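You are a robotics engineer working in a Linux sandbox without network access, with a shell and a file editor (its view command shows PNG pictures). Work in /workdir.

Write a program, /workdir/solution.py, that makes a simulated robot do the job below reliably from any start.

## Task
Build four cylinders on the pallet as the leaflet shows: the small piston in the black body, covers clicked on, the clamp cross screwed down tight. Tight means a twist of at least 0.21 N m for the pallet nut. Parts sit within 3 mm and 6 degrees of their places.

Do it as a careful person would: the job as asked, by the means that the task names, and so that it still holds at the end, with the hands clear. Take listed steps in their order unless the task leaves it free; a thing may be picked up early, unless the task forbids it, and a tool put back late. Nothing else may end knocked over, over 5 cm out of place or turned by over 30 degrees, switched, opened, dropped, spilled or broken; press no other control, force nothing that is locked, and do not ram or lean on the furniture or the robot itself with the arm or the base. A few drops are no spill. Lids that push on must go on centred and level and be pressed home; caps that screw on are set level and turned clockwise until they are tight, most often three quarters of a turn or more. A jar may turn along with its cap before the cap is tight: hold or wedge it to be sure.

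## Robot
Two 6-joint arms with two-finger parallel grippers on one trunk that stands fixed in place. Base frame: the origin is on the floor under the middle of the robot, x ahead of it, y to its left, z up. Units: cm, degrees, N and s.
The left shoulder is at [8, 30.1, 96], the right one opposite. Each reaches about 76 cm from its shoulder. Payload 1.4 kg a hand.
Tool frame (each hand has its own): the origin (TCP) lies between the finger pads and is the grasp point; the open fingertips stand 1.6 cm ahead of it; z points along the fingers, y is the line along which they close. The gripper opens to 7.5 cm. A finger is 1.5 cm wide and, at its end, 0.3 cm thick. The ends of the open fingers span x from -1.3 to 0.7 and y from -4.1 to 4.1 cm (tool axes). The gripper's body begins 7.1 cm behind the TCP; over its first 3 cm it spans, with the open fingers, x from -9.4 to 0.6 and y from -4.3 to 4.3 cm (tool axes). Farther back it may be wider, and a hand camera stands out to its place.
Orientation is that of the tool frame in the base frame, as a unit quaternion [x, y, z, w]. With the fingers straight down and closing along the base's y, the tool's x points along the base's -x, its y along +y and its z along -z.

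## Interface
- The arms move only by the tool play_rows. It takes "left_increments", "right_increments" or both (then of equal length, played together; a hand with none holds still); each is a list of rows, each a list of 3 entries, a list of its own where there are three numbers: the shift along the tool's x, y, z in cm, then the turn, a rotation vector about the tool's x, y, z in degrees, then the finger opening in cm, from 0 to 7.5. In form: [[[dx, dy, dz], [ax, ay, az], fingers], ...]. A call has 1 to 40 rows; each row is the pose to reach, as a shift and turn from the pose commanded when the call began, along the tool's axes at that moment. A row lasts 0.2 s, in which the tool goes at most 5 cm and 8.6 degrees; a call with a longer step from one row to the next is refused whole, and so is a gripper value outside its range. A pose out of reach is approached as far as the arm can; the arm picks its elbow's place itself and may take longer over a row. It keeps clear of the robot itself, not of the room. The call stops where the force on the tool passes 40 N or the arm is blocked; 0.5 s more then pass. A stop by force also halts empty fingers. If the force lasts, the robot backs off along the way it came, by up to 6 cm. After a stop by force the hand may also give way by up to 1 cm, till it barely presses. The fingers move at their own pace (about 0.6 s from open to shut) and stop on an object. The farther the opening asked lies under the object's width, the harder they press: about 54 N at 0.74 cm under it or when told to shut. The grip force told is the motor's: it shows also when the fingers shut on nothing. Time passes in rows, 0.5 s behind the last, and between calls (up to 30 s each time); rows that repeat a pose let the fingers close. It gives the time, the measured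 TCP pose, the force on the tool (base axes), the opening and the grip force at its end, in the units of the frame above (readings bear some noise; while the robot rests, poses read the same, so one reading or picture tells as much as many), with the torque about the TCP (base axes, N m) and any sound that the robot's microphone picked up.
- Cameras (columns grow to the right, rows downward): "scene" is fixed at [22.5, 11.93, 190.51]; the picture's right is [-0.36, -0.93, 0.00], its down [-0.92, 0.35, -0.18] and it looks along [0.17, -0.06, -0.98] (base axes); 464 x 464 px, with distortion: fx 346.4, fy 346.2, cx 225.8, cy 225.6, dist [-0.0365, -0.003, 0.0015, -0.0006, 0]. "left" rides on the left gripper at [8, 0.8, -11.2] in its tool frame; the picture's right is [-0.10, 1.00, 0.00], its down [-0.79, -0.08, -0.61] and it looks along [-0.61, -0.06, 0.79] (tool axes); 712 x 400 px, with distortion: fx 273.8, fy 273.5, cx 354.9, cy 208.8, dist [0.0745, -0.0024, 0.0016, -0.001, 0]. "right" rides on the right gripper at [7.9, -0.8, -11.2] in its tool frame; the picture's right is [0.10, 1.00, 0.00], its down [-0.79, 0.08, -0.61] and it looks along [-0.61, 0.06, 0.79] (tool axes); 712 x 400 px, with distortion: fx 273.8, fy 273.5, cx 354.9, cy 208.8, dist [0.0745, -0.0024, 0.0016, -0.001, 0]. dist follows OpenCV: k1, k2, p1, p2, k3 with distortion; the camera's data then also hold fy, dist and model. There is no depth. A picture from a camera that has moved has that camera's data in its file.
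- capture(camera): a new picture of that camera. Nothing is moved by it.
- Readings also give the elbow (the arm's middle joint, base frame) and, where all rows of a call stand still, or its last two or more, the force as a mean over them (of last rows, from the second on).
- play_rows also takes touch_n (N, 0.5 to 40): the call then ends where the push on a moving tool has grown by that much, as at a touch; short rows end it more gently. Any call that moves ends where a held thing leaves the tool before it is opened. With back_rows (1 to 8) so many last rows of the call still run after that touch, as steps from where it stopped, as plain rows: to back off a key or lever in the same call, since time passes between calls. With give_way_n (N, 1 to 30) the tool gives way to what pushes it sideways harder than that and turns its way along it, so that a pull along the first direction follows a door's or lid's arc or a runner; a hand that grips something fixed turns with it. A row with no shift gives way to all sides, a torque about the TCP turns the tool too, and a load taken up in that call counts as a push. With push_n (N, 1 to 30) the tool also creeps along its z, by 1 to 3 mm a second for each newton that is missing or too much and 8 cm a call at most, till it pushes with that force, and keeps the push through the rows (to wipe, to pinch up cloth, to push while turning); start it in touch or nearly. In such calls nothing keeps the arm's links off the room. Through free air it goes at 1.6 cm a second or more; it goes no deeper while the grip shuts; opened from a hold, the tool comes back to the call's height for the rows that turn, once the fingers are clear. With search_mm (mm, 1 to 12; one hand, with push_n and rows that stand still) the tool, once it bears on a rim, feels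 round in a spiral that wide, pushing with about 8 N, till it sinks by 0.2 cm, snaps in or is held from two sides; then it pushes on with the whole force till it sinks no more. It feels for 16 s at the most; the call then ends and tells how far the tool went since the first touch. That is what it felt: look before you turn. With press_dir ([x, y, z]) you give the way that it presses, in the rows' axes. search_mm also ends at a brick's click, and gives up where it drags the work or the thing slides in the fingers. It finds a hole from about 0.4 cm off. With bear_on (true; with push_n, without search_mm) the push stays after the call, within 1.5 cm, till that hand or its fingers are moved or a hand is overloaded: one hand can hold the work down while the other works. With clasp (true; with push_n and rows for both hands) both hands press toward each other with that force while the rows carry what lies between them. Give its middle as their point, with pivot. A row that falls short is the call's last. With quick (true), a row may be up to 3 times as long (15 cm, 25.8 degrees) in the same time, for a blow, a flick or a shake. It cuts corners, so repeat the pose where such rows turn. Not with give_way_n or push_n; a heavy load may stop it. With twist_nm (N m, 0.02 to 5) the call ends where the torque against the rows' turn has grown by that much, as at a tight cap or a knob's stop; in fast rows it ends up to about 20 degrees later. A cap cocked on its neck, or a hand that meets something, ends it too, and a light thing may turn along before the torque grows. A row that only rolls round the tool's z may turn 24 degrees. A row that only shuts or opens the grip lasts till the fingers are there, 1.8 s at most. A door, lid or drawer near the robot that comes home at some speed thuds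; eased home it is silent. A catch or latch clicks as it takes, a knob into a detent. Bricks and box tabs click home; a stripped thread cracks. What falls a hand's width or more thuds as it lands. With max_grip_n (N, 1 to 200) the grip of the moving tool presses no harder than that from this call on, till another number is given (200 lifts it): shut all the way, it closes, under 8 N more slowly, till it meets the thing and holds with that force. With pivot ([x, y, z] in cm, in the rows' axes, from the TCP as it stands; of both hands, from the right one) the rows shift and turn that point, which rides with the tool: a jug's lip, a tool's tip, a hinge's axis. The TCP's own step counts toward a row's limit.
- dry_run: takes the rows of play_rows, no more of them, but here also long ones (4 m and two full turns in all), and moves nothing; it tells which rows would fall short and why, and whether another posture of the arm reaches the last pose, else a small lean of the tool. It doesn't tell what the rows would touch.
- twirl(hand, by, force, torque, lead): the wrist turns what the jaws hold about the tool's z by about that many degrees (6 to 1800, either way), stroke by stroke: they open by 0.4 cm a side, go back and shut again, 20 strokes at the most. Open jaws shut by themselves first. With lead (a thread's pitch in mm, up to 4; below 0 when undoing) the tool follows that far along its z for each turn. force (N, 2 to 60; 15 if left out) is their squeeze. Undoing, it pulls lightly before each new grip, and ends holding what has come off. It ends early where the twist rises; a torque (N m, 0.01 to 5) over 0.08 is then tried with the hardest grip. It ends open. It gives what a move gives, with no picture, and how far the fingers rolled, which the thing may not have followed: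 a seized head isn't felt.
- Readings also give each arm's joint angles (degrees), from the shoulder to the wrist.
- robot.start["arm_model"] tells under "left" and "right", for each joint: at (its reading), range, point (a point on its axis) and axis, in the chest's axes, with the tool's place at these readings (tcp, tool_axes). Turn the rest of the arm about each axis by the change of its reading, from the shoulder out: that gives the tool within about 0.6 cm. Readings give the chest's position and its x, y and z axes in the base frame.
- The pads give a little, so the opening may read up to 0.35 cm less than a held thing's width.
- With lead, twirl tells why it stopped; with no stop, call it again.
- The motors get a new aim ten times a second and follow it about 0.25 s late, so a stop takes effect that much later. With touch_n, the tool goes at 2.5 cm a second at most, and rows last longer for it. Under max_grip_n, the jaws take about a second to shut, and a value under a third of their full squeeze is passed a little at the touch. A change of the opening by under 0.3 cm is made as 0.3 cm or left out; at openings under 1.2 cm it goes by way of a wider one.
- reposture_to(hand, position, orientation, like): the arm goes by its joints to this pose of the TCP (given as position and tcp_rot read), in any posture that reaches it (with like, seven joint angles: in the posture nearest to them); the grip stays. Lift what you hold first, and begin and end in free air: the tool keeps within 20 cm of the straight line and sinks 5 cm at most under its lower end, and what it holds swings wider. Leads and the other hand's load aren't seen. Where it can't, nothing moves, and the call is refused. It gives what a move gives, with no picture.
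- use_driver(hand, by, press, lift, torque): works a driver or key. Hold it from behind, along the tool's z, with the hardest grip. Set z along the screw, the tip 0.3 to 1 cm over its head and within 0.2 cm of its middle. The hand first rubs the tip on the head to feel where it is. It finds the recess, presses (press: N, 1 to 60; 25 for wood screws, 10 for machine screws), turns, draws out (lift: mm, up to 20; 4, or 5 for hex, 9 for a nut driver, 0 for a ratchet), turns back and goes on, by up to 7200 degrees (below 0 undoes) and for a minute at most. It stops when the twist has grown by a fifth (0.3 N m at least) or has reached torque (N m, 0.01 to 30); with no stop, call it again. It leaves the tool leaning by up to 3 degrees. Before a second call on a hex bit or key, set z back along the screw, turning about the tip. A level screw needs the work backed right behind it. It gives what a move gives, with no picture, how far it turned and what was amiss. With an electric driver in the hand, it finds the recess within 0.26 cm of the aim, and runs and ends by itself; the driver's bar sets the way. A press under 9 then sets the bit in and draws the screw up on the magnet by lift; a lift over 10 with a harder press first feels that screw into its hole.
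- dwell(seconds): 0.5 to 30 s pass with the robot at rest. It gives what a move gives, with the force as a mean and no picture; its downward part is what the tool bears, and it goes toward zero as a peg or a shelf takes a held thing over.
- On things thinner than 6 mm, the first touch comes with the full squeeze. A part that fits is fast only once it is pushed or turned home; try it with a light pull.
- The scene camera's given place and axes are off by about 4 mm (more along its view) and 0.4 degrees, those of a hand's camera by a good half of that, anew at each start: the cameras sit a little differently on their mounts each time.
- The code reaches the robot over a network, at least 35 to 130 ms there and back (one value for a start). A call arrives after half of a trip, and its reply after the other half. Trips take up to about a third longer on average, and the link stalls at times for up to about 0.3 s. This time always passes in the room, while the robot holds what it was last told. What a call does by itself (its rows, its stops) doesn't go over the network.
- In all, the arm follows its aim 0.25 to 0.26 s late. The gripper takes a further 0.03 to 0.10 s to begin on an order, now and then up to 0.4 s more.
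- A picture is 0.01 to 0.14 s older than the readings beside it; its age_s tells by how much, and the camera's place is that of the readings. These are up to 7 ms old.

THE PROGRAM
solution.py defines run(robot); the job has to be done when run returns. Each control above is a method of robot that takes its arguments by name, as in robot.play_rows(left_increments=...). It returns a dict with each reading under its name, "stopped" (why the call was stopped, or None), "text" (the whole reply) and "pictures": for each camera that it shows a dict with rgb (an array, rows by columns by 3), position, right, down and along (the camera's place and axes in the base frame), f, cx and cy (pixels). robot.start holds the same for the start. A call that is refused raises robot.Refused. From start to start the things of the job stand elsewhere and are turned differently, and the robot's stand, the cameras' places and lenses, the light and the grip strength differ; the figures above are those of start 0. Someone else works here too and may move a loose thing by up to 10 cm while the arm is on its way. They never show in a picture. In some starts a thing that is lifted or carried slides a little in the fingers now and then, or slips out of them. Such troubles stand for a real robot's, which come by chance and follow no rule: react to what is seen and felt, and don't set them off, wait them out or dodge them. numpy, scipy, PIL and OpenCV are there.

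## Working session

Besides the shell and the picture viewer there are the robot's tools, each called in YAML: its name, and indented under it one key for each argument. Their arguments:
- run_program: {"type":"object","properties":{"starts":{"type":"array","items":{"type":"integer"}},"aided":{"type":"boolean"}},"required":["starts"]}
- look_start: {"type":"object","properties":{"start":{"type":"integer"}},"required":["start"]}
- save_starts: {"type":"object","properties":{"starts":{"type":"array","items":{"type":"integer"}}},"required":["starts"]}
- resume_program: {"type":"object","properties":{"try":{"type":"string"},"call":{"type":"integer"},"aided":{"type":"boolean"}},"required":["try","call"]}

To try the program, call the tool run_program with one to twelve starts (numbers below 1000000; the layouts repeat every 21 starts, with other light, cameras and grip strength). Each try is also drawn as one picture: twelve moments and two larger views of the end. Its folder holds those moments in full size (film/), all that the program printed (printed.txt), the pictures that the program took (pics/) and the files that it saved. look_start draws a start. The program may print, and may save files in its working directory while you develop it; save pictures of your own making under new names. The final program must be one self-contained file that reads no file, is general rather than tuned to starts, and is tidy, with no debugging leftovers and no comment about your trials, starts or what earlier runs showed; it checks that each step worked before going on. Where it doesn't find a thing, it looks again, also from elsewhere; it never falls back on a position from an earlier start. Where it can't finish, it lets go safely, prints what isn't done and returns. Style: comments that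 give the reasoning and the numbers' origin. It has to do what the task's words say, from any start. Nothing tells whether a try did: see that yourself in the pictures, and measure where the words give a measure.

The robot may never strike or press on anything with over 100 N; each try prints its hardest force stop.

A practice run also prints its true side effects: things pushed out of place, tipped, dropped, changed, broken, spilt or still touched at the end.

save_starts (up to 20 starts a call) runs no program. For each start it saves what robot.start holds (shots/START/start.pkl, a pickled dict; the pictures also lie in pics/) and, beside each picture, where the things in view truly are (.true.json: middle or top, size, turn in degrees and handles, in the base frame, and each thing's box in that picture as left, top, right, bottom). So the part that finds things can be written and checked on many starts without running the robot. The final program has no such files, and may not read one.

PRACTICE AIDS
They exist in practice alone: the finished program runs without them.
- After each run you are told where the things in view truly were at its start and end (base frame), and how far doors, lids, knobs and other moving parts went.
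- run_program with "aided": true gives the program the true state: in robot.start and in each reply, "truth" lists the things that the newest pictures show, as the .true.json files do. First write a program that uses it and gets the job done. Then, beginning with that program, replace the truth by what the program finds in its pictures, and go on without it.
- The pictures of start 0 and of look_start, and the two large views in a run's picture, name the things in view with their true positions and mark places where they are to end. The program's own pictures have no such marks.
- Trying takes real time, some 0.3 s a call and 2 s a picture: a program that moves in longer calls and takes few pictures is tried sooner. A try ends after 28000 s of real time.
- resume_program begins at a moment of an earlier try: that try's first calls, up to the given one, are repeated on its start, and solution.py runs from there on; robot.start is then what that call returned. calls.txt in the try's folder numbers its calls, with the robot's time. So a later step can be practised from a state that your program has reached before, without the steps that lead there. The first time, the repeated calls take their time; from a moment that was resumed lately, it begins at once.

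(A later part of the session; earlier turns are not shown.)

```bash
cd /workdir && cat src/s80_job.py
```

```text
# ---------------------------------------------------------------- the job

# How far a part that was just let go may be from where it should be: cm and degrees.
UNSEATED = np.array([0.05, 0.05, 0.3, 1.5, 1.5, 0.3])
# How well three views tell the pose of a part that doesn't stand upright.
LYING = (0.15, 0.15, 0.15, 3, 3, 3)
# The twist (N m) to read beyond the idle one.  The task asks for 0.21; the joints' friction may feign 0.1 more.
TIGHT = 0.36


class Seat:
    """Where a part belongs: over a point of another thing.  Heights are those of its underside in that thing's frame:
    at home, where it first meets something on the way down, and where the fingers let it go.  From up to slack above
    that, it falls or is pressed the rest of the way."""

    def __init__(self, kind, parent, spot, home, entry, release=None, slack=0.3):
        self.kind, self.parent, self.spot, self.slack = kind, parent, spot, slack
        self.home, self.entry, self.release = home, entry, home if release is None else release
        self.thing = None

    def at(self, height):
        return self.parent.at @ pose((*self.spot, height))

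    def landings(self):
        """The poses in which a part may end that falls straight onto the seat.  A piston may jam in the bore, at 12 degrees
        if small and up to 22 if large, or lodge aslant in its mouth."""
        ways = ((0.9, 12, (0, 0, -0.36)), (1.05, 22, (0, 0, -0.36)), (2.1, 45, (-0.4, 0, -0.2))) if self.kind in PISTONS else ()
        return [self.at(height) for height in {self.home, self.release}] + [
            self.at(height) @ pose(axes=turn(UP * yaw) @ turn([0, lean, 0])) @ pose(foot) for height, lean, foot in ways for yaw in range(0, 360, 24)]

    def holds(self, at):
        """Whether a part at this pose has found the way in, so that it needs only to be helped home."""
        askew = abs(wrap(yaw_of(at) - yaw_of(self.parent.at), self.kind.period)) if self.kind.period else 0
        return (norm((at - self.at(0))[:2, 3]) < 0.4 and at[2, 3] < self.at(self.entry)[2, 3] + 0.2 and askew < 5
                and lean_of(at) < (30 if self.kind in PISTONS else 20))

    def fits(self, at):
        """Whether a part at this pose is home.  The task allows 0.3 cm and 6 degrees; a picture tells them to 0.1 cm and a degree."""
        off = (at - self.at(self.home))[:3, 3]
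        return norm(off[:2]) < 0.25 and off[2] < 0.2 and lean_of(at) < 4


class Job:
    # Where each hand looks from: the bearing (outward) and distance from its arm's root, the height, the yaw off that
    # bearing and the tilt.  The first views show the base plate, and the postures differ enough to tell the errors.
    OUTLOOKS = ((-25, 47, 92, -25, 15), (-38, 41, 95, 0, 5), (-48, 32, 95, 25, -8), (-12, 27, 95, 0, -12),
                (22, 33, 95, 10, 0), (3, 45, 95, 0, 12))
    PARK = (25, 30, 97, 0, 0)

    def __init__(self, robot):
        self.world = World()
        self.arms = [Arm(robot, self.world, name) for name in ("left", "right")]
        self.planner = Planner(self.world, self.arms)
        self.parked, self.helped = set(), []
        self.to_do = ["the pallet on the pins", "the bodies in their rings", "the pistons", "the springs", "the covers clicked on",
                      "the clamp cross", "the nut screwed tight"]

    @staticmethod
    def outlook(arm, bearing, distance, height, yaw, tilt):
        place = root_of(arm.side) * [1, 1, 0] + turn(UP * arm.side * bearing)[:, 0] * distance + UP * height
        return pose(place, orient(arm.side * (bearing + yaw), tilt))

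    def park(self, arm):
        if arm not in self.parked:
            arm.travel(self.outlook(arm, *self.PARK), self.planner.room())
            self.parked.add(arm)

    def travel(self, arm, goal, opening=None):
        """Only one arm works at a time; the other waits at its own side."""
        self.park(self.arms[arm is self.arms[0]])
        self.parked.discard(arm)
        arm.travel(goal, self.planner.room(), opening)

    def working(self):
        return min(self.arms, key=lambda arm: arm in self.parked)

    def survey(self):
        """Finds each camera's place on its hand, the base plate, the arms' errors and the parts."""
        world = self.world
        # The hands start high above the bench, but one may be in the other's way.
        for arm in self.arms:
            arm.play(line(arm.aim, self.outlook(arm, *self.PARK), 4.6))
        for askew in (0, -12, 12):
            shots = [(arm.eye, *shot) for arm in self.arms for shot in self.sweep(arm, askew)]
            # All else is measured against the base plate, so a picture that shows it comes first.
            for k, shot in enumerate(shots):
                for base in world.discover(world.open_view(*shot), [BASE])[:1]:
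                    base.placed, votes = True, 0
                    for view in (world.open_view(*shot) for shot in shots[k:] + shots[:k]):
                        world.learn(view)
                        votes += world.judge_pins(view, base) if base in view.poses and view.shows(base) else 0
                        world.discover(view, KINDS[1:])
                    base.at = base.at @ upright(0, 0, 0, 0 if votes > 0 else 180)
                    world.mark_safe()
                    note("counts", [(k.name, len(self.world.all_of(k))) for k in KINDS if len(self.world.all_of(k)) != k.count])
                    return
        raise Hopeless("the base plate isn't to be seen")

    def sweep(self, arm, askew):
        """One hand's round of pictures, each with its reading.  They also tell where its camera sits."""
        shots = []
        for bearing, *rest in self.OUTLOOKS:
            rows = line(arm.aim, self.outlook(arm, bearing + askew, *rest), 4.6)
            arm.play(rows + rows[-1:])
            shots.append(arm.picture())
        arm.play(line(arm.aim, self.outlook(arm, *self.PARK), 4.6))
        self.parked.add(arm)
        arm.eye.mount = fit_mount([Picture(data) for data, _ in shots], arm.eye.given_mount, arm.width)
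        note("mount", step_of(arm.eye.given_mount @ inv(arm.eye.mount)))
        return shots

    def look(self, arm, scatter=None):
        """A picture from where the hand is.  What isn't where it was, or is still missing, is looked for in it."""
        view = arm.look(scatter)
        kinds = [kind for kind in KINDS if sum(not t.misses for t in self.world.all_of(kind)) < kind.count and kind not in self.world.dropped]
        if kinds:
            self.world.discover(view, kinds)
        return view

    def look_at(self, place, yaw=0, scatter=None):
        """A picture of a place on the bench, taken from 15 cm before it by the nearer arm."""
        arm = min(self.arms, key=lambda arm: norm((place[:2] - root_of(arm.side)[:2])) - 6 * (arm not in self.parked))
        out = place[:2] - root_of(arm.side)[:2]
        bearing = np.degrees(np.arctan2(out[1], out[0]))
        distance = np.clip(norm(out) - 8, 26, 58)
        # The camera, 8 cm behind and 11 cm above the tool, looks 38 degrees farther ahead than the fingers point.
        tilt = np.clip(np.degrees(np.arctan2(norm(out) - distance + 8, 25)) - 30 + np.clip(distance - 42, 0, 20), -15, 30)
        at = self.outlook(arm, arm.side * bearing, distance, 89, 0, tilt)
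        spin = upright(*place[:2], 0, yaw) @ inv(upright(*place[:2], 0))
        self.travel(arm, arm.within_reach(spin @ at), 7.5)
        return self.look(arm, scatter)

    def peer(self, place, yaw):
        """A picture of a place from 21 cm, where there is room for that."""
        posture = self.planner.view_posture(place, yaw, self.working())
        if not posture:
            return self.look_at(place, yaw)
        self.travel(*posture, 7.5)
        return self.look(posture[0])

    def free(self, kind):
        return [t for t in self.world.all_of(kind) if not (t.placed or t.misses)]

    def outposts(self, kind, count):
        """Places and yaws to look for a part: from three sides round where the last ones have gone from, then all over the bench."""
        near = [place + by for place in self.world.gone.get(kind, [])[-count:] for by in ((0, 0), (-7, 7), (-7, -7), (8, 0))]
        bench = [np.array([x, y], float) for y in (52, 32, 12, -8, -28, -48) for x in (30, 48, 66)]
        return [(place, yaw) for places in (near, bench) for yaw in (0, 35, -35) for place in places]

    def spot_fallen(self, view, kind, place, checked, seats=()):
        """The part that this view shows lying about, or None.  One outline suits many poses, so three more views decide."""
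        world = self.world
        first = world.loose_search(view, kind)
        for _ in range(3):
            at = world.discover_fallen([first], kind, place, 18, seats, checked=checked)
            if at is None:
                return None
            note("FALLEN?", kind.name, at[:3, 3], "lean %.0f" % lean_of(at))
            spot = carry(at, UP * kind.height / 2)
            searches = [world.loose_search((self.look_at if kind.period else self.peer)(spot, yaw), kind) for yaw in (40, 0, -40)]
            at = world.discover_fallen(searches, kind, spot[:2], 5, seats, [at])
            if len(self.free(kind)) + world.placed(kind) >= kind.count:
                return None
            if at is not None:
                note("FALLEN", kind.name, at[:3, 3], "lean %.0f" % lean_of(at))
                thing = world.add(kind, at)
                if kind.fallen(at):
                    world.lay(thing, at, LYING)
                else:
                    world.put(thing, pose((*at[:2, 3], TABLE_Z), at[:3, :3]), 0.2)
                return thing
            checked.append(spot[:2])
        return None

    def trace(self, seat=None):
        """Looks where the parts that have just fallen are.  Returns the one that has fallen into the seat, or None."""
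        world, lucky = self.world, None
        while world.dropped:
            kind, checked = world.dropped[-1], []
            seats = seat.landings() if seat and seat.kind is kind else []
            found = (self.spot_fallen(self.look_at(place, yaw), kind, place, checked, seats) for place, yaw in self.outposts(kind, 1))
            thing = next(filter(None, found), None)
            if thing and seats and seat.holds(thing.at):
                world.put(thing, thing.at, 0.1)
                thing.placed, lucky = True, thing
            world.dropped.pop()
        return lucky

    def find(self, kind):
        """Looks for a free part, standing or fallen."""
        for thing in [t for t in self.world.all_of(kind) if t.misses]:
            self.world.gone.setdefault(kind, []).append(thing.at[:2, 3])
        checked = []
        for place, yaw in self.outposts(kind, 2):
            view = self.look_at(place, yaw)
            if self.free(kind) or self.spot_fallen(view, kind, place, checked) or self.free(kind):
                return
        raise Hopeless(f"no {kind.name} is to be seen")

    def make_way(self, things, most):
        """The cheapest hop that makes one of these parts easier to take, or None.  Each gets so many such hops at most."""
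        hops = {self.planner.make_way(thing): thing for thing in things if self.helped.count(thing) < most}
        hop = cheapest(hops)
        if hop:
            self.helped.append(hops[hop])
        return hop

    def choose(self, seat, askew):
        """The first hop for the free part of the right kind that is easiest to bring.  A fallen one comes first, since it
        may lie in the way."""
        kind, planner = seat.kind, self.planner
        if not self.free(kind):
            self.find(kind)
        goal, rise = seat.at(seat.release), seat.entry - seat.release + HOVER
        for fallen in (True, False):
            things = [thing for thing in self.free(kind) if kind.fallen(thing.at) == fallen]
            steady = [thing for thing in things if lean_of(thing.at) < 35]
            hop = cheapest(planner.plan(thing, goal, rise, False, askew) for thing in steady)
            if not (hop and hop.cost < HOP_COST + 2):
                hop = (cheapest(planner.plan(thing, goal, rise, True, askew) for thing in steady)
                       or cheapest(planner.stand_up(thing) for thing in things if fallen and not kind.period)
                       or self.make_way(steady, 4))
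            if hop:
                return hop
        raise Hopeless(f"no {kind.name} is within reach")

    def take(self, hop):
        """Closes the fingers on the part.  Returns False where it or its neighbours weren't where they had been seen."""
        thing, arm, kind, eye = hop.thing, hop.arm, hop.thing.kind, hop.arm.eye
        note("HOP", thing.kind.name, thing.at[:2, 3], arm.name, "cost %.1f" % hop.cost, "tilt %.0f" % (180 - lean_of(hop.axes)), "yaw %.0f" % (yaw_of(hop.axes) % 360 - 180), type(hop.grip).__name__, "lean %.0f to %.0f" % (lean_of(thing.at), lean_of(hop.goal)), hop.goal[:3, 3], hop.last)
        planned = thing.at

        def grip():
            return arm.within_reach(hop.grip.pose(thing.at, hop.axes), 51.55)

        def as_planned(view):
            gap = self.planner.room_round(thing).clearance(grip(), hand_points(arm.width))
            note("gap", gap, "miss", (arm.tool() - grip())[:3, 3])
            return (view.shows(thing) and thing in self.world.things and thing.kind is kind and gap > 0.1
                    and norm((thing.at - planned)[:2, 3]) < 1.5 and norm(turn_of(inv(planned) @ thing.at)) < 20)

        def lies_otherwise(view):
            across, along = coils(view.picture, inv(view.camera()) @ thing.at, view.hand())
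            note("coils", across / along)
            return across < 1.1 * along

        self.world.stir(thing, 0.1)
        self.travel(arm, arm.within_reach(moved(grip(), UP * max(4.5, kind.height - hop.grip.height + 1.5))), hop.grip.opening)
        if not as_planned(self.look(arm)):
            return False
        if arm.go(moved(grip(), UP * 0.5), 1.2):
            raise Trouble(f"the hand met something over the {kind.name}")
        arm.settle(grip(), 0.8 * hop.grip.slack, 0.8 * hop.grip.slack)
        view = self.look(arm)
        if not as_planned(view):
            return False
        wrong = kind is SPRING and lies_otherwise(view)
        if not wrong:
            arm.settle(grip(), hop.grip.slack, hop.grip.slack)
            arm.grip(0)
        if wrong or not -0.5 < arm.width - kind.width < 0.2:
            arm.grip(hop.grip.opening)
            self.world.drop(thing)
            return False
        # The fingers centre the part between them.
        hold = inv(arm.tool()) @ thing.at
        axis_at_pads = carry(hold, UP * (hop.grip.height + 0.7))
        note("taken", kind.name, "width", arm.width, "off", axis_at_pads)
        eye.load, eye.girth = thing, kind.width
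        eye.first = eye.taken = eye.hold = moved(hold, (0, -axis_at_pads[1], 0))
        return True

    def insert(self, arm, seat, yaw):
        """Lowers the part in the fingers onto its seat, turned to about that yaw."""
< truncated lines 275-360 >
...      break
        if not arm.halted:
            arm.play(line(arm.aim, rest, 1.5))
        arm.rise(3.0)
        return True

    def snaps(self):
        return sum(arm.snaps for arm in self.arms)

    def seen_at(self, thing, seat):
        """The part's pose as the hand over it sees it, or else from two other sides; None if it isn't there.  Of a spring
        only the top shows, and the rod leaves it no other place than its seat."""
        for yaw in (None, 30, -30):
            view = self.look_at(thing.at[:2, 3], yaw, {thing: UNSEATED}) if yaw else self.look(self.working(), {thing: UNSEATED})
            at = view.poses.get(thing) if view.shows(thing) else None
            if thing.kind is SPRING:
                share, count, _ = self.world.confirm(view, SPRING, seat.at(seat.home), [thing])
                note("spring", share, count)
                at = seat.at(seat.home) if share >= least_share(SPRING) and count >= 3 else None
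            # A piston that leans toward the camera or away from it looks too low or too high.
            if thing.kind in PISTONS and (at is None or not seat.fits(at) or at[2, 3] < seat.at(seat.home)[2, 3] - 0.25):
                return self.stance(thing, seat)
            if at is not None:
                return at
        return None

    def stance(self, piston, seat):
        """A piston's pose from three close views of its rod, or None.  Unless it leans, it has slid home by itself."""
        top = seat.at(seat.home + 0.7 * piston.kind.height)[:3, 3]
        searches = [self.world.loose_search(self.peer(top, yaw), piston.kind, [piston]) for yaw in (40, 0, -40)]
        best = max((LooseFit(searches, piston.kind, at, landing_spread(at)) for at in seat.landings()), key=LooseFit.merit)
        note("STANCE", best.share, best.count, best.count and lean_of(best.at))
        if best.share < least_share(piston.kind):
            return None
        return best.at if lean_of(best.at) > 6 else seat.at(seat.home)

    def straighten(self, piston, seat):
        """Sets a piston upright that has jammed in its bore; pulled out, it could lift the body.  Returns False if it can't."""
        hop = self.planner.straighten(piston, seat.at(seat.home + 0.15))
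        if not (hop and self.take(hop)):
            return False
        try:
            hop.arm.go(hop.goal @ inv(hop.arm.eye.hold), 0.3, learn=0)
            self.lower(hop.arm, lambda up: moved(hop.goal @ inv(hop.arm.eye.hold), UP * up), 0, 0.3)
        finally:
            self.let_go(hop.arm)
        self.world.put(piston, seat.at(seat.home), 0.1)
        hop.arm.rise(3.5)
        return True

    def seated(self, thing, seat, snaps):
        """Looks whether the part that was let go sits at home, and helps it there while it doesn't."""
        kind = thing.kind
        for attempt in range(4):
            at = self.seen_at(thing, seat)
            if at is None:
                note("NOT SEEN", kind.name)
                self.world.drop(thing)
                return False
            home = seat.at(seat.home)[2, 3]
            note("stands", kind.name, (at - seat.at(seat.home))[:3, 3], "lean %.1f" % lean_of(at))
            clicked = kind is not COVER or self.snaps() > snaps or attempt and at[2, 3] < home + 0.1
            if clicked and seat.fits(at):
                thing.at[2, 3] = home
                return True
            if kind is NUT:
                raise Trouble(f"the nut sticks {at[2, 3] - home:.1f} cm above the clamp cross")
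            if attempt == 3 or not seat.holds(at):
                break
            if kind in PISTONS:
                self.world.lay(thing, at, LYING)
                helped = self.straighten(thing, seat)
            else:
                thing.at[2, 3] = max(at[2, 3], home)
                # Covers snap at 15 to 25 N; whatever else hangs needs only a nudge.
                helped = self.press(thing, (12, 16, 20, 24, 28) if kind is COVER else (4 + 3 * attempt,))
            if not helped:
                break
            if self.snaps() > snaps:
                thing.at[2, 3] = home
        self.world.lay(thing, at)
        thing.placed = False
        return False

    def start_thread(self, arm):
        """Turns the nut up to 60 degrees in the grip that brought it, so that it can be let go."""
        arcs = [arm.tool() @ arm.eye.hold @ upright(0, 0, -0.15, -by) @ inv(arm.eye.hold) for by in np.arange(7.5, 61, 7.5)]
        stretch, spare = arm.strain(np.array(arcs))
        count = max(1, np.cumprod((stretch < 50.5) & (spare > 3)).sum())
        arm.play([arm.trimmed(arm.errors.read(arm.within_reach(at))) for at in arcs[:count]], twist_nm=0.15)

    def screw_down(self, nut, seat):
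        """Turns the nut clockwise about the post, stroke by stroke, till it is tight."""
        arm, tilt, end, start = self.planner.strokes(seat.at(seat.home)[:3, 3])

        def yaw_now():
            return wrap(yaw_of(arm.tool()) + 180)

        def at(yaw, up=0.0):
            return Grip(NUT).pose(pose((*seat.at(0)[:2, 3], nut.at[2, 3] + up)), orient(yaw, tilt))

        def arc(yaws, up=0.0):
            return [arm.trimmed(arm.errors.read(at(yaw, up))) for yaw in yaws]

        def steps(to, step):
            return np.linspace(yaw_now(), to, int(abs(to - yaw_now()) / step) + 2)[1:]

        note("strokes", arm.name, tilt, start, end)
        self.travel(arm, arm.within_reach(at(start, 3.0)), NUT.width + SWING_GAP)
        self.look(arm, {nut: UNSEATED})
        arm.go(at(start, 0.4), 0.8)
        idle, twists, turned = [], [], 0.0
        # The thread is 0.75 cm long at a pitch of 0.125 cm: six turns.
        while turned < 9 * 360:
            view = self.look(arm, {nut: UNSEATED})
            nut.at[2, 3] = view.poses.get(nut, nut.at)[2, 3]
            note("STROKE", "turned %.0f" % turned, "height %.2f" % (nut.at - seat.parent.at)[2, 3], idle[-1:])
            arm.settle(at(start), 0.12, 0.2, 3)
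            arm.grip(0)
            if not -0.5 < arm.width - NUT.width < 0.2:
                raise Trouble("the fingers missed the nut")
            # The twist grows by 0.017 N m a degree once the nut bears, so the last bit is felt in small steps.
            if twists or arm.play(arc(steps(end, 7.5), -0.15), twist_nm=0.15):
                for _ in range(40):
                    if yaw_now() < end + 3 or np.mean(([0, 0] + twists)[-2:]) > TIGHT:
                        break
                    arm.play(arc([yaw_now() - 4 - 6 * max(twists[-1:] + [0])]))
                    twists.append(arm.torque[2] - np.median(idle or [0.05]))
                    note("twist", yaw_now(), twists[-1])
            else:
                idle.append(arm.torque[2])
            stroke, tight = start - yaw_now(), np.mean(([0, 0] + twists)[-2:]) > TIGHT
            if twists:
                arm.play([arm.reading])
                twists = twists if twists[-1] > 0.1 else []
            arm.grip(NUT.width + SWING_GAP)
            turned += stroke
            nut.at[2, 3] = max(nut.at[2, 3] - 0.125 * stroke / 360, seat.at(seat.home)[2, 3])
            if tight:
                arm.rise(3.5)
                return
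            arm.play(arc(np.r_[steps(start - 6, 8.0), start - 2, start, start]))
        raise Trouble("the nut doesn't get tight")

    def deliver(self, hop, seat):
        """Carries the part in the fingers to its seat and lets it go there."""
        thing, arm = hop.thing, hop.arm
        try:
            self.insert(arm, seat, yaw_of(hop.goal))
            if thing.kind is NUT:
                self.start_thread(arm)
        except Dropped:
            # If it was already on its way into the seat, it has most likely fallen in.
            off = (arm.tool() @ arm.eye.hold - seat.at(seat.entry))[:3, 3]
            if norm(off[:2]) > 0.3 or off[2] > 0:
                raise
        self.let_go(arm)
        thing.placed = True
        self.world.stir(seat.parent, 0.03)
        if thing.kind not in (COVER, NUT):
            thing.at[2, 3] = seat.at(seat.home)[2, 3]
        arm.rise(3.5)

    def put_down(self, arm, at):
        """Leaves the part in the fingers at this pose.  One that leans will settle, and has to be looked for again."""
        thing = arm.eye.load

        def aim(above):
            # At a steep tilt, making up for a part that hangs askew would bring the camera down on the bench.
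            clear = carry(at @ inv(arm.eye.hold), HOUSING)[:, 2].min() > TABLE_Z + 0.15
            return arm.within_reach(moved(at @ inv(arm.eye.hold if clear else arm.eye.first), UP * above), 51.55)

        self.travel(arm, arm.within_reach(aim(HOVER)))
        self.look(arm)
        arm.go(aim(1.0), 0.5)
        arm.go(aim(0.4), 0.5, 0.7)
        if not self.lower(arm, aim, 0, 0.4):
            raise Trouble(f"something is under the {thing.kind.name}")
        self.let_go(arm)
        thing.at[2, 3] = at[2, 3]
        if thing.kind.fallen(at):
            self.world.drop(thing)
        arm.rise(3.5)
        self.look(arm)

    def recover(self, arm, origin):
        """Gets the hand empty after a trouble: a part that it still holds goes back where it came from."""
        eye = arm.eye
        for _ in range(3):
            thing = eye.load
            try:
                if thing and arm.width < 0.4:
                    note("DROPPED", thing.kind.name, (arm.tool() @ eye.hold)[:3, 3])
                    thing.at, eye.load = arm.tool() @ eye.hold, None
                    self.world.drop(thing)
                elif thing and arm.width < eye.girth - 0.6:
                    # The pallet has slid so far that the fingers have caught its post by the thin end.
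                    note("THREAD", arm.width)
                    eye.girth = arm.width
                    eye.taken = eye.hold = eye.hold @ pose(-UP * (SHOULDER + 0.7 - carry(inv(eye.hold), PAD)[2]))
                if eye.load:
                    arm.rise(3.0)
                    self.look(arm)
                    self.put_down(arm, origin)
                return
            except Trouble:
                note("RECOVER", __import__("sys").exception())
                continue
        if eye.load:
            # As a last resort it is set down on whatever is under it.
            thing = eye.load
            arm.go(moved(arm.tool(), UP * (TABLE_Z - thing.kind.lowest(arm.tool() @ eye.hold))), 0.5, touch_n=6)
            self.let_go(arm)
            self.world.drop(thing)

    def carry_out(self, hop, seat=None):
        """One hop.  Whatever goes wrong in it, the hand is empty afterwards."""
        try:
            if self.take(hop):
                hop.arm.go(moved(hop.arm.tool(), UP * 1.2), 0.6, learn=0)
                self.look(hop.arm)
                self.deliver(hop, seat) if hop.last else self.put_down(hop.arm, hop.goal)
            else:
                self.world.in_vain.append((hop.thing.kind, hop.thing.at[:2, 3]))
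        except Trouble:
            self.recover(self.working(), hop.thing.at)
            raise

    def bring(self, seat):
        """Brings a part to its seat.  After a failure, grips from another side are liked best."""
        thing, failures, snaps = None, 0, self.snaps()
        for _ in range(24):
            try:
                thing = self.trace(seat) or thing
                if not (thing in self.world.things and thing.placed):
                    hop = self.choose(seat, (0, 30, -30)[failures % 3])
                    thing = hop.thing
                    self.carry_out(hop, seat)
                if thing.placed and seat.kind is NUT:
                    self.screw_down(thing, seat)
                if thing.placed and self.seated(thing, seat, snaps):
                    seat.thing = thing
                    return
            except Trouble as trouble:
                note("FAILURE", trouble)
                failures += 1
                if failures == 8 or isinstance(trouble, Hopeless):
                    raise
                self.draw_back()
        raise Trouble(f"the {seat.kind.name} doesn't stay in its place")

    def draw_back(self):
        """Opens the empty hand a little and lifts it off whatever it has met."""
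        arm = self.working()
        if arm not in self.parked and arm.tool()[2, 3] < TABLE_Z + 12:
            arm.grip(arm.width + 0.6)
            arm.rise(3.0)

    def draw_in(self):
        """Brings those parts nearer that the growing work could put out of reach."""
        for _ in range(8):
            try:
                self.trace()
                room = self.planner.final_room()
                hop = self.make_way([t for kind in KINDS[2:] if self.world.placed(kind) < kind.count for t in self.free(kind)
                                     if not kind.fallen(t.at) and self.planner.least_cost(kind, t.at, room) > HOP_COST], 2)
                if not hop:
                    return
                self.carry_out(hop)
            except Trouble:
                note("FAILURE", __import__("sys").exception())
                self.draw_back()

    def fill(self, seats):
        """The far seats come first, so that the hand needn't reach over what it has just placed."""
        self.draw_in()
        for seat in sorted(seats, key=lambda seat: -seat.at(0)[0, 3]):
            self.bring(seat)
        del self.to_do[0]
        return [seat.thing for seat in seats]

    def build(self):
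        middle, rod_top = (0, 0), BORE_FLOOR + LARGE_PISTON.height
        [pallet] = self.fill([Seat(PALLET, self.world.all_of(BASE)[0], middle, BASE_TOP, 2.51)])
        bodies = self.fill([Seat(BODIES[stuff], pallet, spot, DECK, 1.56) for spot, stuff in NESTS])
        self.fill([Seat(SMALL_PISTON if body.kind is BODIES[BLACK] else LARGE_PISTON, body, middle, BORE_FLOOR, 2.8, slack=0.8) for body in bodies])
        self.fill([Seat(SPRING, body, middle, BORE_FLOOR + HEAD_TOP, rod_top, BODY_TOP) for body in bodies])
        self.fill([Seat(COVER, body, middle, BODY_TOP - PLUG, rod_top, BODY_TOP - 0.15) for body in bodies])
        self.fill([Seat(CROSS, pallet, middle, 4.9, POST_TOP)])
        self.fill([Seat(NUT, pallet, middle, 7.12, POST_TOP, 7.8, 0.2)])

    def retire(self):
        """Takes the hands away from the work, empty, whatever has happened before."""
        for arm in sorted(self.arms, key=lambda arm: arm in self.parked):
            try:
                if arm.eye.load:
                    self.recover(arm, arm.eye.load.at)
                self.draw_back()
                self.park(arm)
            except Trouble as trouble:
                print(f"The {arm.name} hand isn't back at its side, since {trouble}.")


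def run(robot):
    job = Job(robot)
    try:
        job.survey()
        job.build()
        print("The four cylinders are built and clamped.")
    except Exception as trouble:
        print(f"Stopped, since {trouble}.  Not done: {', '.join(job.to_do)}.")
        note("TROUBLE", trouble, "" if isinstance(trouble, Trouble) else __import__("traceback").format_exc())
    job.retire()
```

```bash
cd /workdir && sed -n 273,362p src/s80_job.py; cat dev_tail.py
```

```text
    def insert(self, arm, seat, yaw):
        """Lowers the part in the fingers onto its seat, turned to about that yaw."""
        eye, kind = arm.eye, seat.kind
        outward = arm.outward(seat.at(0))

        def aim(height):
            at = seat.at(height)
            return upright(*at[:3, 3] + offset, yaw + (wrap(yaw_of(at) - yaw, kind.period) if kind.period else 0)) @ inv(eye.hold)

        # On a rim the soft arm slides outward sooner than inward, so the first aim lies a little short.
        offset = -0.05 * outward
        self.travel(arm, arm.within_reach(aim(seat.entry + HOVER)))
        for along, across in ((-0.05, 0), (-0.05, 0), (-0.25, 0), (0.15, 0), (-0.05, 0.22), (-0.05, -0.22)):
            offset = along * outward + across * np.cross(UP, outward)
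            self.line_up(arm, lambda above: aim(seat.entry + above))
            first = max(seat.entry - 0.6, seat.release)
            if self.lower(arm, aim, first, min(seat.slack, 0.3)):
                # From here on the part is guided.  Pulling it up again could lift what it sits in.
                if first > seat.release:
                    self.lower(arm, aim, seat.release, seat.slack)
                return
            arm.go(arm.within_reach(aim(seat.entry + HOVER + 0.3)), 0.8, learn=0)
        raise Trouble(f"the {kind.name} doesn't go in")

    def line_up(self, arm, aim):
        """Comes down in steps to just over the seat, each step making up for what the last one missed.  Friction holds
        the joints back by the same amount only while they keep their direction, so a miss at the end means a new run."""
        for last_run in (False, False, True):
            self.look(arm)
            arm.go(aim(1.35), 0.5)
            arm.go(aim(0.9), 0.5)
            self.look(arm)
            arm.go(aim(0.55), 0.5, 0.7)
            arm.go(aim(0.22), 0.5, 0.6)
            miss = (arm.tool() - aim(0.22))[:3, 3]
            note("m4", miss)
            if norm(miss[:2]) < 0.13 or last_run:
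                return
            arm.go(arm.within_reach(aim(HOVER + 0.3)), 0.8, learn=0)

    def lower(self, arm, aim, goal, slack):
        """Goes down till the part is within slack of the goal's height.  Returns False if it stays held up."""
        def above():
            return (arm.tool() - aim(goal))[2, 3]

        for attempt in range(3):
            if attempt == 2:
                # It may have slid down in the fingers, and be lower than it is thought to be.
                self.look(arm)
            if attempt and above() > slack:
                note("wiggle", above())
                arm.wiggle(aim(goal + above()))
            stopped = arm.go(aim(goal - 0.05), 0.35, learn=0)
            note("down to", goal, (arm.tool() - aim(goal))[:3, 3])
            if stopped or above() < slack:
                return not stopped
        return False

    def let_go(self, arm):
        thing = arm.eye.load
        self.world.put(thing, arm.tool() @ arm.eye.hold, 0.1)
        arm.eye.load = None
        arm.grip(thing.kind.width + LEAVE_GAP)

    def press(self, thing, forces):
        """Presses on the part's top with both fingertips, harder and harder till it snaps.  Returns False if it can't."""
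        opening, top = thing.kind.press
        posture = self.planner.press_posture(thing.at[:3, 3] + UP * top, opening, self.working())
        if not posture:
            return False
        arm, axes = posture
        snaps = arm.snaps

        def aim(above):
            return tip_pose(thing.at[:3, 3] + UP * (top + above), axes)

        note("PRESS", thing.kind.name, arm.name, "tilt %.0f" % (180 - lean_of(aim(0))))
        self.travel(arm, arm.within_reach(aim(HOVER + 0.6)), opening)
        self.look(arm, {thing: UNSEATED})
        for above in (1.4, 0.8, 0.3):
            arm.go(aim(above), 0.5)
        arm.wiggle(aim(0))
        rest = arm.aim
        for force in forces:
            stopped = arm.play(line(arm.aim, arm.pressing(aim(-0.1), force), 0.9, 2.5))
            note("pressed", force, (arm.tool() - aim(0))[:3, 3])
            if arm.snaps > snaps or stopped:
                break
        if not arm.halted:
            arm.play(line(arm.aim, rest, 1.5))


# ================================================================ development harness (not part of the final program)
import pickle as _pickle, time as _time, traceback as _tb, os as _os, sys as _sys
np.set_printoptions(suppress=True, linewidth=200, precision=2)
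cv2.setNumThreads(1)
class _Rec:
    def __init__(s, robot):
        s.r, s.start, s.Refused, s.n, s.t = robot, robot.start, robot.Refused, 0, 0.0
        s.f = open('rec.pkl', 'wb'); s.put('start', {}, robot.start)
    def put(s, name, kw, rep):
        out = dict(rep)
        out['pictures'] = {c: {**p, 'rgb': cv2.imencode('.png', p['rgb'], [cv2.IMWRITE_PNG_COMPRESSION, 1])[1]} for c, p in rep.get('pictures', {}).items()}
        _pickle.dump((name, kw, out), s.f); s.f.flush()
    def __getattr__(s, name):
        def call(**kw):
            s.n += 1
            try: rep = getattr(s.r, name)(**kw)
            except s.Refused as e:
                s.put(name, kw, {'refused': str(e)}); raise
            s.t = rep.get('t', s.t); s.put(name, kw, rep); return rep
        return call
_R = [None]; _LOG = [None]
def note(*a):
    print('[%d %.0f]' % (_R[0].n, _R[0].t), *a, file=_LOG[0] or _sys.stdout, flush=True)
_play = Arm.play
def _p(self, readings, opening=None, **o):
    try: r = _play(self, readings, opening, **o); return r
    finally:
        extra = [l for l in self.text.split('\n') if not l.startswith(('left_', 'right_', 't:', 'chest', 'left joints', 'right joints'))]
        note('   ', self.name[0], len(readings), 'rows', (self.tool()[:3, 3]), 'lag', (self.aim - self.reading)[:3, 3], 'F', self.force, 'T', self.torque, 'w', self.width, o or '', extra or '')
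Arm.play = _p
_learn = World.learn
def _l(self, view, scatter=None):
    before = view.camera() @ inv(view.eye.mount); _learn(self, view, scatter); after = view.camera() @ inv(view.eye.mount)
    note('    look', 'shift', (after - before)[:3, 3], turn_of(after @ inv(before)), ' '.join('%s%s:%.2f/%d' % ('*' if t is view.eye.load else '', t.kind.name.replace(' ', '')[:6], view.shares[t], view.counts[t]) for t in view.shares if t and view.counts[t] >= 3))
    im = (255 * (view.picture.raw / 255.) ** 0.75).astype(np.uint8)
    im = cv2.resize(im, None, fx=2, fy=2, interpolation=cv2.INTER_CUBIC)
    for f in (getattr(view, 'fit', None), getattr(view, 'load_fit', None)):
      if f is not None and f.edges is not None:
        e = f.edges; st = np.array(f.poses)[e.owner]; X = np.einsum('kij,kj->ki', st[:, :3, :3], e.own) + st[:, :3, 3]
        for uv, ok in zip(view.picture.project(X), f.found):
            cv2.circle(im, tuple(np.rint(((uv + 0.5) * 2 - 0.5) * 8).astype(int).tolist()), 6, (0, 255, 0) if ok else (255, 0, 255), -1, cv2.LINE_AA, 3)
    _os.makedirs('look', exist_ok=True); cv2.imwrite('look/%04d.jpg' % _R[0].n, im[::-1, ::-1, ::-1], [cv2.IMWRITE_JPEG_QUALITY, 85])
World.learn = _l
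_KN = {k.name: k for k in KINDS}
def _dump(job):
    w = job.world
    _os.makedirs('state', exist_ok=True)
    _pickle.dump(dict(things=[{**vars(t), 'kind': t.kind.name} for t in w.things], doubt=w.doubt, bare=w.bare, safe=w.safe, parked=[a in job.parked for a in job.arms],
        arms=[dict(aim=a.aim, opening=a.opening, mount=a.eye.mount, given=a.eye.given_mount, gain=a.eye.gain, values=a.errors.values, posture=a.errors.posture) for a in job.arms]),
        open('state/%d.pkl' % _R[0].n, 'wb'))
def _restore(robot, path):
    S = _pickle.load(open(path, 'rb')); start = robot.start
    robot.start = {**robot.dwell(seconds=0.5), 'pictures': {c: robot.capture(camera=c)['pictures'][c] for c in ('left', 'right')}}
    job = Job(robot); w = job.world; w.doubt, w.bare = S['doubt'], S['bare']
    for d in S['things']:
        t = Thing(_KN[d['kind']], d['at'], d['slot']); vars(t).update({**d, 'kind': t.kind}); w.things.append(t)
    w.mark_safe(); w.safe = S.get('safe', w.safe)
    for a, d, p in zip(job.arms, S['arms'], S['parked']):
        a.aim, a.opening, a.eye.mount, a.eye.given_mount, a.eye.gain, a.errors.values, a.errors.posture = [d[k] for k in 'aim opening mount given gain values posture'.split()]
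        a.eye.opening = a.width
        if p: job.parked.add(a)
    return job
_bring = Job.bring
def _b(self, seat):
    for t in self.world.all_of(seat.kind):
        if t.placed and norm((t.at - seat.at(0))[:2, 3]) < 1.5 and getattr(self, 'resumed', 0): seat.thing = t; return
    self.resumed = 0; _dump(self); return _bring(self, seat)
Job.bring = _b
def _finish(job):
    try: job.build(); print('done')
    except Trouble as t: print('not done', t); note('TROUBLE', t)
    job.retire()
if 'RESUME' in globals():
    def run(robot):
        job = _restore(robot, RESUME); job.resumed = 1
        job.survey = lambda: None
        if 'after' in globals(): after(job)
        else: _finish(job)
_run = run
def run(robot):
    _R[0] = robot if getattr(type(robot), 'replay', 0) is True else _Rec(robot)
    _LOG[0] = open('log.txt', 'w'); t0 = _time.time()
    try: _run(_R[0])
    except Exception: note(_tb.format_exc()); print("\n".join(l[:150] for l in _tb.format_exc().split("\n") if "^^" not in l)[-500:])
    print('real %.0f cpu %.0f' % (_time.time() - t0, _time.process_time()))
```

```bash
cd /workdir && cat src/s75_plan.py
```

```text
# ---------------------------------------------------------------- planning the grips
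# Straight down, the arms reach only 49 cm, so most grips are tilted.  A part stays upright only if it is put down
# with the tilt that it was taken with.  Where no tilt suits both ends, it is put down in between and taken anew.

TILTS = np.r_[np.arange(0.0, 50, 5), np.arange(50, 69, 2)]
YAWS = np.arange(-180.0, 180, 5)
GRIP_AXES = np.array([[orient(yaw, tilt) for yaw in YAWS] for tilt in TILTS])
# To stand a fallen part up, the fingers may point back as well; beyond 50 degrees the gripper's body meets the bench.
SWINGS = np.arange(-50.0, 66, 5)
SWING_AXES = np.array([[orient(yaw, tilt) for yaw in YAWS] for tilt in SWINGS])
# One more putting down and taking up costs as much as a grip with no room to spare.
HOP_COST = 6.0
# How much wider than a part the fingers stand when they come down on it, let it go, and swing back round the nut.
TAKE_GAP, LEAVE_GAP, SWING_GAP = 1.8, 1.0, 2.2
# A part comes to rest this far over its seat before it is lined up.
HOVER = 1.9


def tip_pose(place, axes, over=FINGER_CORNER):
    """The tool's poses, for the given axes, that have the lowest finger corner as high as place and a point over it."""
    out = np.zeros(axes.shape[:-2] + (4, 4))
    out[..., :3, :3], out[..., 3, 3] = axes, 1
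    out[..., :2, 3] = place[:2] - (axes @ over)[..., :2]
    out[..., 2, 3] = place[2] - (axes @ FINGER_CORNER)[..., 2]
    return out


class Grip:
    """How a part lies between the fingers.  What is too far away for a firm grip is pinched at a steeper tilt, as much
    higher up as the camera needs to clear the bench.  The straight arm (51.5 cm) may then fall short by what the fingertips
    still catch, and by the 0.4 cm to which its reach is known.  Friction lets it come no nearer its aim than 0.25 cm."""

    def __init__(self, kind, far=False):
        self.height, self.point = kind.finger_heights[0], PAD + UP * 0.35 * far
        self.lift = (kind.finger_heights[1] - self.height) * far
        self.opening = kind.width + TAKE_GAP
        self.stretch, self.slack = (52.45 + 0.15 * kind.width, 0.25) if far else (50.7, 0.1)

    def pose(self, at, axes):
        """The tool's poses that hold a part at this pose; the axes are those for a part that stands upright."""
        poses = tip_pose(UP * self.height, axes, self.point)
        poses[..., 2, 3] += np.clip(HOUSING_ROOM + 0.02 - poses[..., 2, :] @ np.r_[HOUSING[0], 1], 0, self.lift)
        return pose(at[:3, 3], leaning(at)) @ poses


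class Pinch:
    """A grip from above on a round part that lies anyhow.  The fingertips go no more than depth under its axis."""

    def __init__(self, kind, gap, depth, lower):
        self.kind, self.opening, self.depth, self.slack = kind, kind.width + gap, depth, 0.1
        self.height = min(np.mean(kind.finger_heights) - 0.35, 3.0) - lower
        self.waist = UP * (self.height + 0.7)

    @staticmethod
    def over(place, floor, axes):
        """The tool's poses that have the pads' middle at the place, or as near as the fingertips can come to the floor."""
        out = tip_pose(place, axes, PAD)
        tips = np.minimum(axes @ FINGER_CORNER, axes @ FAR_CORNER)[..., 2]
        out[..., 2, 3] = np.maximum(place[2] - (axes @ PAD)[..., 2], floor + 0.15 - tips)
        return out

    def pose(self, at, axes):
        """The same for a part at this pose, with the axes turned so that the fingers close square to it."""
        y = unit(axes[..., 1] - (axes[..., 1] @ at[:3, 2])[..., None] * at[:3, 2])
        x = unit(np.cross(y, axes[..., 2]))
        place = carry(at, self.waist)
        return self.over(place, max(self.kind.lowest(at), TABLE_Z, place[2] - self.depth - 0.15), np.stack([x, y, np.cross(x, y)], -1))


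class Hop:
    """One carrying of a part: the arm, its grip, the tool's axes where it takes the part, and the part's pose at the end."""

    def __init__(self, cost, thing, arm, grip, axes, goal, last):
        self.cost, self.thing, self.arm, self.grip, self.axes, self.goal, self.last = cost, thing, arm, grip, axes, goal, last


def cheapest(hops):
    return min((hop for hop in hops if hop and np.isfinite(hop.cost)), key=lambda hop: hop.cost, default=None)


def pose_costs(arm, poses, room, opening, rise, askew=0.0, stretch_liked=48.0, stretch_most=50.7):
    """What the poses for all tilts and yaws cost at one place, from which the hand also has to rise; infinite where
    they can't be taken.  The yaw liked best is askew from the arm's own bearing."""
    stretch, spare = arm.strain(poses)
    above = arm.strain(poses + pose(UP * rise) - np.eye(4))[0]
    can = (stretch < stretch_most) & (above < stretch_most + 0.5) & (spare > 4)
    gap = np.zeros(can.shape)
    gap[can] = room.clearance(poses[can], hand_points(opening))
    out = poses[0, :, :3, 3].mean(0) - root_of(arm.side)
    off = wrap(YAWS - np.degrees(np.arctan2(out[1], out[0])) - askew)
    tilt = np.degrees(np.arctan2(-poses[..., 2, 0], -poses[..., 2, 2]))
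    cost = (((tilt - 22) / 25) ** 2 + (off / 70) ** 2 + (np.maximum(stretch - stretch_liked, 0) / 2) ** 2
            + (np.maximum(1.5 - gap, 0) / 0.5) ** 2 + (np.maximum(14 - spare, 0) / 10) ** 2)
    return np.where(can & (gap > 0.3), cost, np.inf)


def join(take, leave):
    """For each turn of the part (in steps of YAWS from 0): the cost of the best pair of grips, its tilt and first yaw."""
    count = len(YAWS)
    later = (np.arange(count)[:, None] + np.arange(count)) % count
    both = (take[:, None, :] + leave[:, later]).transpose(1, 0, 2).reshape(count, -1)
    return both.min(1), *np.unravel_index(both.argmin(1), take.shape)


def free_turns(kind, needed):
    """For each turn as in join: nothing where it is the needed one, and else an infinite cost."""
    return np.where(abs(wrap(YAWS + 180 - needed, kind.period)) <= 2.5, 0, np.inf) if kind.period else np.zeros(len(YAWS))


class Planner:
    def __init__(self, world, arms):
        self.world, self.arms = world, arms

    def room(self, without=(), axis=None):
        """The room between the standing things.  What stands on the given axis belongs between the fingers."""
        columns = np.concatenate([columns_of(t) for t in self.world.standing() if t not in without])
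        return Room(columns if axis is None else columns[norm(columns[:, :2] - axis[:2], axis=1) > 0.4])

    def room_round(self, thing, without=()):
        """The room for the hand that takes the thing."""
        own = columns_of(thing)
        own = own[np.resize(norm(thing.kind.columns[:, :2], axis=1) > 0.4, len(own))]
        return Room(np.concatenate([own] + [columns_of(t) for t in self.world.standing() if t is not thing and t not in without]))

    def final_room(self):
        """The room beside the finished work."""
        base = self.world.all_of(BASE)[0]
        stacks = carry(base.at, [(x, y, 6.8) for (x, y), _ in NESTS])
        return Room(np.r_[columns_of(base), columns_of(Thing(PALLET, moved(base.at, UP * BASE_TOP), None)), np.c_[stacks, [2.0] * 4]])

    def costs(self, kind, at, room, gap=TAKE_GAP, rise=4.5, askew=0, far=False):
        """For each arm, what its grips on a part at this pose cost."""
        grip = Grip(kind, far)
        poses = grip.pose(at, GRIP_AXES)
        return {arm: pose_costs(arm, poses, room, kind.width + gap, rise, askew, stretch_most=grip.stretch) for arm in self.arms}

    def least_cost(self, kind, at, room, far=False):
        return min(costs.min() for costs in self.costs(kind, at, room, far=far).values())

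    def spots(self, thing, room, liked, apart=5.0, count=6):
        """A few free places on the bench near the liked one, each with the cost of the turns (as in join): infinite where
        the thing doesn't fit."""
        world, kind = self.world, thing.kind
        # What the thing covers now is bench too.
        covered = [norm(world.cells - c[:2], axis=-1) < c[3] + 2.0 for c in columns_of(thing)]
        bare = cv2.morphologyEx((world.bare | np.any(covered, 0)).astype(np.uint8), cv2.MORPH_CLOSE, np.ones((3, 3)))
        inside = cv2.distanceTransform(np.pad(bare, 1), cv2.DIST_L2, 5)[1:-1, 1:-1]
        places = world.cells[world.safe & (inside > (6.5 if kind is PALLET else kind.radius + 1.5))]
        points = load_points(kind, np.eye(4)) * [1, 1, 0, 0] + [0, 0, 0.05, 0]
        yaws = yaw_of(thing.at) + YAWS + 180 if kind.period else np.zeros(1)
        places = places[np.argsort(norm(places - liked, axis=1))]
        found = []
        while len(places) and len(found) < count:
            poses = np.array([upright(*places[0], TABLE_Z, yaw) for yaw in yaws])
            cells = np.rint(np.array([carry(at, points[:, :3])[:, :2] for at in poses]) - world.cells[0, 0]).astype(int)
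            cells = cells.clip(0, np.array(bare.shape) - 1)
            fits = (room.clearance(poses, points) > (1.0 if kind.period else 2.2)) & bare[cells[..., 0], cells[..., 1]].all(1)
            if fits.any():
                found.append((pose(poses[0, :3, 3]), np.where(np.broadcast_to(fits, YAWS.shape), 0, np.inf)))
            places = places[norm(places - places[0], axis=1) > (apart if fits.any() else 1.5)]
        return found

    def hop(self, thing, takes, leaves, rest, goal, last=False, far=False):
        """The cheapest hop to the goal's place, where rest is the cost from each turn on."""
        hops, grip = [], Grip(thing.kind, far)
        for arm in self.arms:
            cost, tilt, yaw = join(takes[arm], leaves[arm])
            k = (cost + rest).argmin()
            hops.append(Hop((cost + rest)[k], thing, arm, grip, GRIP_AXES[tilt[k], yaw[k]],
                            upright(*goal[:3, 3], yaw_of(leaning(thing.at).T @ thing.at[:3, :3]) + YAWS[k] + 180), last))
        return cheapest(hops)

    def plan(self, thing, goal, rise, relay, askew):
        """The first hop of the cheapest way to bring the thing to its goal pose, or None."""
        kind, count = thing.kind, len(YAWS)
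        right_turn = free_turns(kind, yaw_of(goal) - yaw_of(thing.at))
        takes = self.costs(kind, thing.at, self.room_round(thing), askew=askew)
        leaves = self.costs(kind, goal, self.room([thing], goal[:3, 3]), LEAVE_GAP, rise, askew)
        hops = [self.hop(thing, takes, leaves, right_turn, goal, True)]
        if relay and not (hops[0] and hops[0].cost < HOP_COST + 2):
            room = self.room([thing])
            # The nearer the middle between the arms, the more grips there are; the pallet mostly needs room to turn.
            spots = self.spots(thing, room, [44.0, 30.0] if kind is PALLET else [38.0, np.clip(thing.at[1, 3], -8, 8)])
            grips = [self.costs(kind, at, room, askew=askew) for at, _ in spots]
            later = (np.arange(count)[:, None] + np.arange(count)) % count

            def onward(a, b, rest):
                """The cost from each turn at a, by one more hop to b, where rest is the cost from each turn on."""
                return HOP_COST + (np.min([join(a[arm], b[arm])[0] for arm in self.arms], 0) + rest[later]).min(1)

            rests = [fits + onward(a, leaves, right_turn) for a, (_, fits) in zip(grips, spots)]
            for _ in range(2 if kind.period else 1):
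                rests = [fits + np.min([rest] + [onward(a, b, r) for b, r in zip(grips, rests)], 0)
                         for a, (_, fits), rest in zip(grips, spots, rests)]
            hops += [self.hop(thing, takes, grip, rest, at) for (at, _), grip, rest in zip(spots, grips, rests)]
        return cheapest(hops)

    def straighten(self, thing, goal):
        """The hop that sets a leaning part upright where it is, without turning it, or None."""
        leaves = self.costs(thing.kind, goal, self.room([thing], goal[:3, 3]), LEAVE_GAP)
        return self.hop(thing, self.costs(thing.kind, thing.at, self.room_round(thing)), leaves, np.where(YAWS == -180, 0, np.inf), goal, True)

    def aside(self, thing, keep_off=None):
        """A hop, by whatever grip, to a place on the bench from which the thing can be taken at any time, or None.
        With keep_off, that place is out of the way of a hand that takes this other thing."""
        kind, here, room, final = thing.kind, self.room_round(thing), self.room([thing]), self.final_room()
        root = min((root_of(arm.side)[:2] for arm in self.arms), key=lambda root: norm(thing.at[:2, 3] - root))
        out = thing.at[:2, 3] - root
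        spots = [(at, fits + self.least_cost(kind, at, final)) for at, fits in self.spots(thing, room, root + unit(out) * min(norm(out), 54), 4.0, 16)
                 if norm((at - thing.at)[:2, 3]) > 3 and (not keep_off or norm((at - keep_off.at)[:2, 3]) > 20)]
        for far in (False, True):
            takes = self.costs(kind, thing.at, here, far=far)
            if any(np.isfinite(costs).any() for costs in takes.values()):
                hop = cheapest(self.hop(thing, takes, self.costs(kind, at, room, far=far), rest, at, far=far) for at, rest in spots)
                if hop:
                    return hop
        return None

    def make_way(self, thing):
        """A hop that brings the thing nearer, or else one that takes a loose part out of the way to it."""
        hop = self.aside(thing)
        near = sorted((t for t in self.world.standing() if not t.placed and 0 < norm((t.at - thing.at)[:2, 3]) < 20),
                      key=lambda t: -norm((t.at - thing.at)[:2, 3]))
        for far in () if hop else (False, True):
            def reached(without):
                return np.isfinite(self.least_cost(thing.kind, thing.at, self.room_round(thing, without), far))

            if reached(near):
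                for other in list(near):
                    near = near if not reached(set(near) - {other}) else [t for t in near if t is not other]
                return cheapest(self.aside(other, thing) for other in near)
        return hop

    def stand_up(self, thing):
        """A hop toward standing a fallen round part up.  Where it lies close by something, the fingers open less, go less
        deep, or take a piston's rod nearer the head."""
        lowers = (0, 1.0, 1.8) if thing.kind in PISTONS else (0,)
        hops = (cheapest(self.turn_over(thing, Pinch(thing.kind, gap, depth, lower)) for lower in lowers)
                for gap, depth in ((TAKE_GAP, 2.0), (TAKE_GAP / 3, 2.0), (TAKE_GAP / 3, 0.3)))
        return next(filter(None, hops), None)

    def turn_over(self, thing, grip):
        """The hop that swings the hand about the line on which its fingers close, till the part stands.  Where no swing is
        long enough, the part is laid on its side nearer the robot, for the next one."""
        kind, axis = thing.kind, thing.at[:3, 2]
        here, room, opening = self.room_round(thing), self.room([thing]), grip.opening
        poses = grip.pose(thing.at, SWING_AXES)
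        # The fingers have to close across the part's axis, and not on a wider piece of it.
        shut = hand_points(kind.width + 0.3) * [1, 1, 1, 0] + [0, 0, 0, 1]
        x, y, z, _ = np.einsum("tyij,pj->ityp", inv(thing.at) @ poses, shut)
        met = np.any([(np.hypot(x, y) < r + 0.1) & (-0.2 < z) & (z < top + 0.2) for _, _, r, top in kind.columns], (0, -1))
        square = (abs(SWING_AXES[..., 1] @ axis) < 0.045) & ~met
        # The lean that is left, for each first tilt, first yaw and last tilt.
        ahead = np.degrees(np.arctan2(np.c_[np.cos(np.radians(YAWS)), np.sin(np.radians(YAWS))] @ axis[:2], axis[2]))
        left = abs(wrap(ahead[:, None] + SWINGS[:, None, None] - SWINGS))
        on_side = pose(axes=turn([0, 95, 0]))
        endings = ((grip.waist[2], np.where(left <= kind.rights, 8 * (left / kind.rights) ** 2, np.inf)),
                   (-kind.lowest(on_side @ pose(-grip.waist)), np.where(abs(left - 95) <= 8, 5 * HOP_COST, np.inf)))
        hops = []
        for arm in self.arms:
            takes = np.where(square, pose_costs(arm, poses, here, opening, 4.5), np.inf)
            for spot, _ in self.spots(thing, room, [37.0, 22.0 * arm.side], 7.0, 4) if np.isfinite(takes).any() else ():
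                for height, rest in endings:
                    ends = Pinch.over(spot[:3, 3] + UP * height, TABLE_Z, SWING_AXES)
                    leaves = pose_costs(arm, ends, room, opening, 4.5)
                    cost = takes[..., None] + leaves.min(1) + rest
                    tilt, yaw, last = np.unravel_index(cost.argmin(), cost.shape)
                    end = ends[last, leaves[last].argmin()]
                    goal = end @ inv(poses[tilt, yaw]) @ thing.at
                    low = min(kind.lowest(goal), carry(end, [FINGER_CORNER, FAR_CORNER])[:, 2].min() - 0.1)
                    hops.append(Hop(cost.min(), thing, arm, grip, SWING_AXES[tilt, yaw], moved(goal, UP * (TABLE_Z - low)), False))
        return cheapest(hops)

    def press_posture(self, place, opening, liked):
        """The arm and the tool's axes for pressing down at a place, or None.  The soft wrist gives way least where it
        stands over the fingertips, as it does at a tilt of 12 degrees."""
        poses = tip_pose(place, GRIP_AXES)
        costs = np.array([pose_costs(arm, poses, self.room(axis=place), opening, HOVER) + (arm is not liked) for arm in self.arms])
        costs += ((TILTS[:, None] - 12) / 8) ** 2
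        which, tilt, yaw = np.unravel_index(costs.argmin(), costs.shape)
        return (self.arms[which], GRIP_AXES[tilt, yaw]) if np.isfinite(costs.min()) else None

    def view_posture(self, place, askew, liked):
        """The arm and the tool's pose that have a place 7 cm ahead of the open fingertips, or None."""
        poses, room = tip_pose(place + UP * 6.5, GRIP_AXES, UP * 8.5), self.room()
        costs = np.array([pose_costs(arm, poses, room, 7.5, 0, askew) + 2 * (arm is not liked) for arm in self.arms])
        which, tilt, yaw = np.unravel_index(costs.argmin(), costs.shape)
        return (self.arms[which], poses[tilt, yaw]) if np.isfinite(costs.min()) else None

    def strokes(self, place):
        """The arm, the tilt and the last and first yaw of the strokes that turn the nut: up to 120 degrees long, and well
        short of the arm's full stretch, where a small turn of the hand makes the elbow swing."""
        options = []
        for arm in self.arms:
            costs = pose_costs(arm, Grip(NUT).pose(pose(place), GRIP_AXES), self.room(axis=place), NUT.width + SWING_GAP, 3.0, 0, 46.5)
            for count in (25, 21, 17, 13, 9, 5):
                worst = np.lib.stride_tricks.sliding_window_view(costs, count, axis=1).max(-1)
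                row, column = np.unravel_index(worst.argmin(), worst.shape)
                options.append((worst.min() + 50 / count, arm, TILTS[row], YAWS[column], YAWS[column + count - 1]))
        cost, *best = min(options, key=lambda option: option[0])
        if not np.isfinite(cost):
            raise Hopeless("there is no room to turn the nut")
        return best
```

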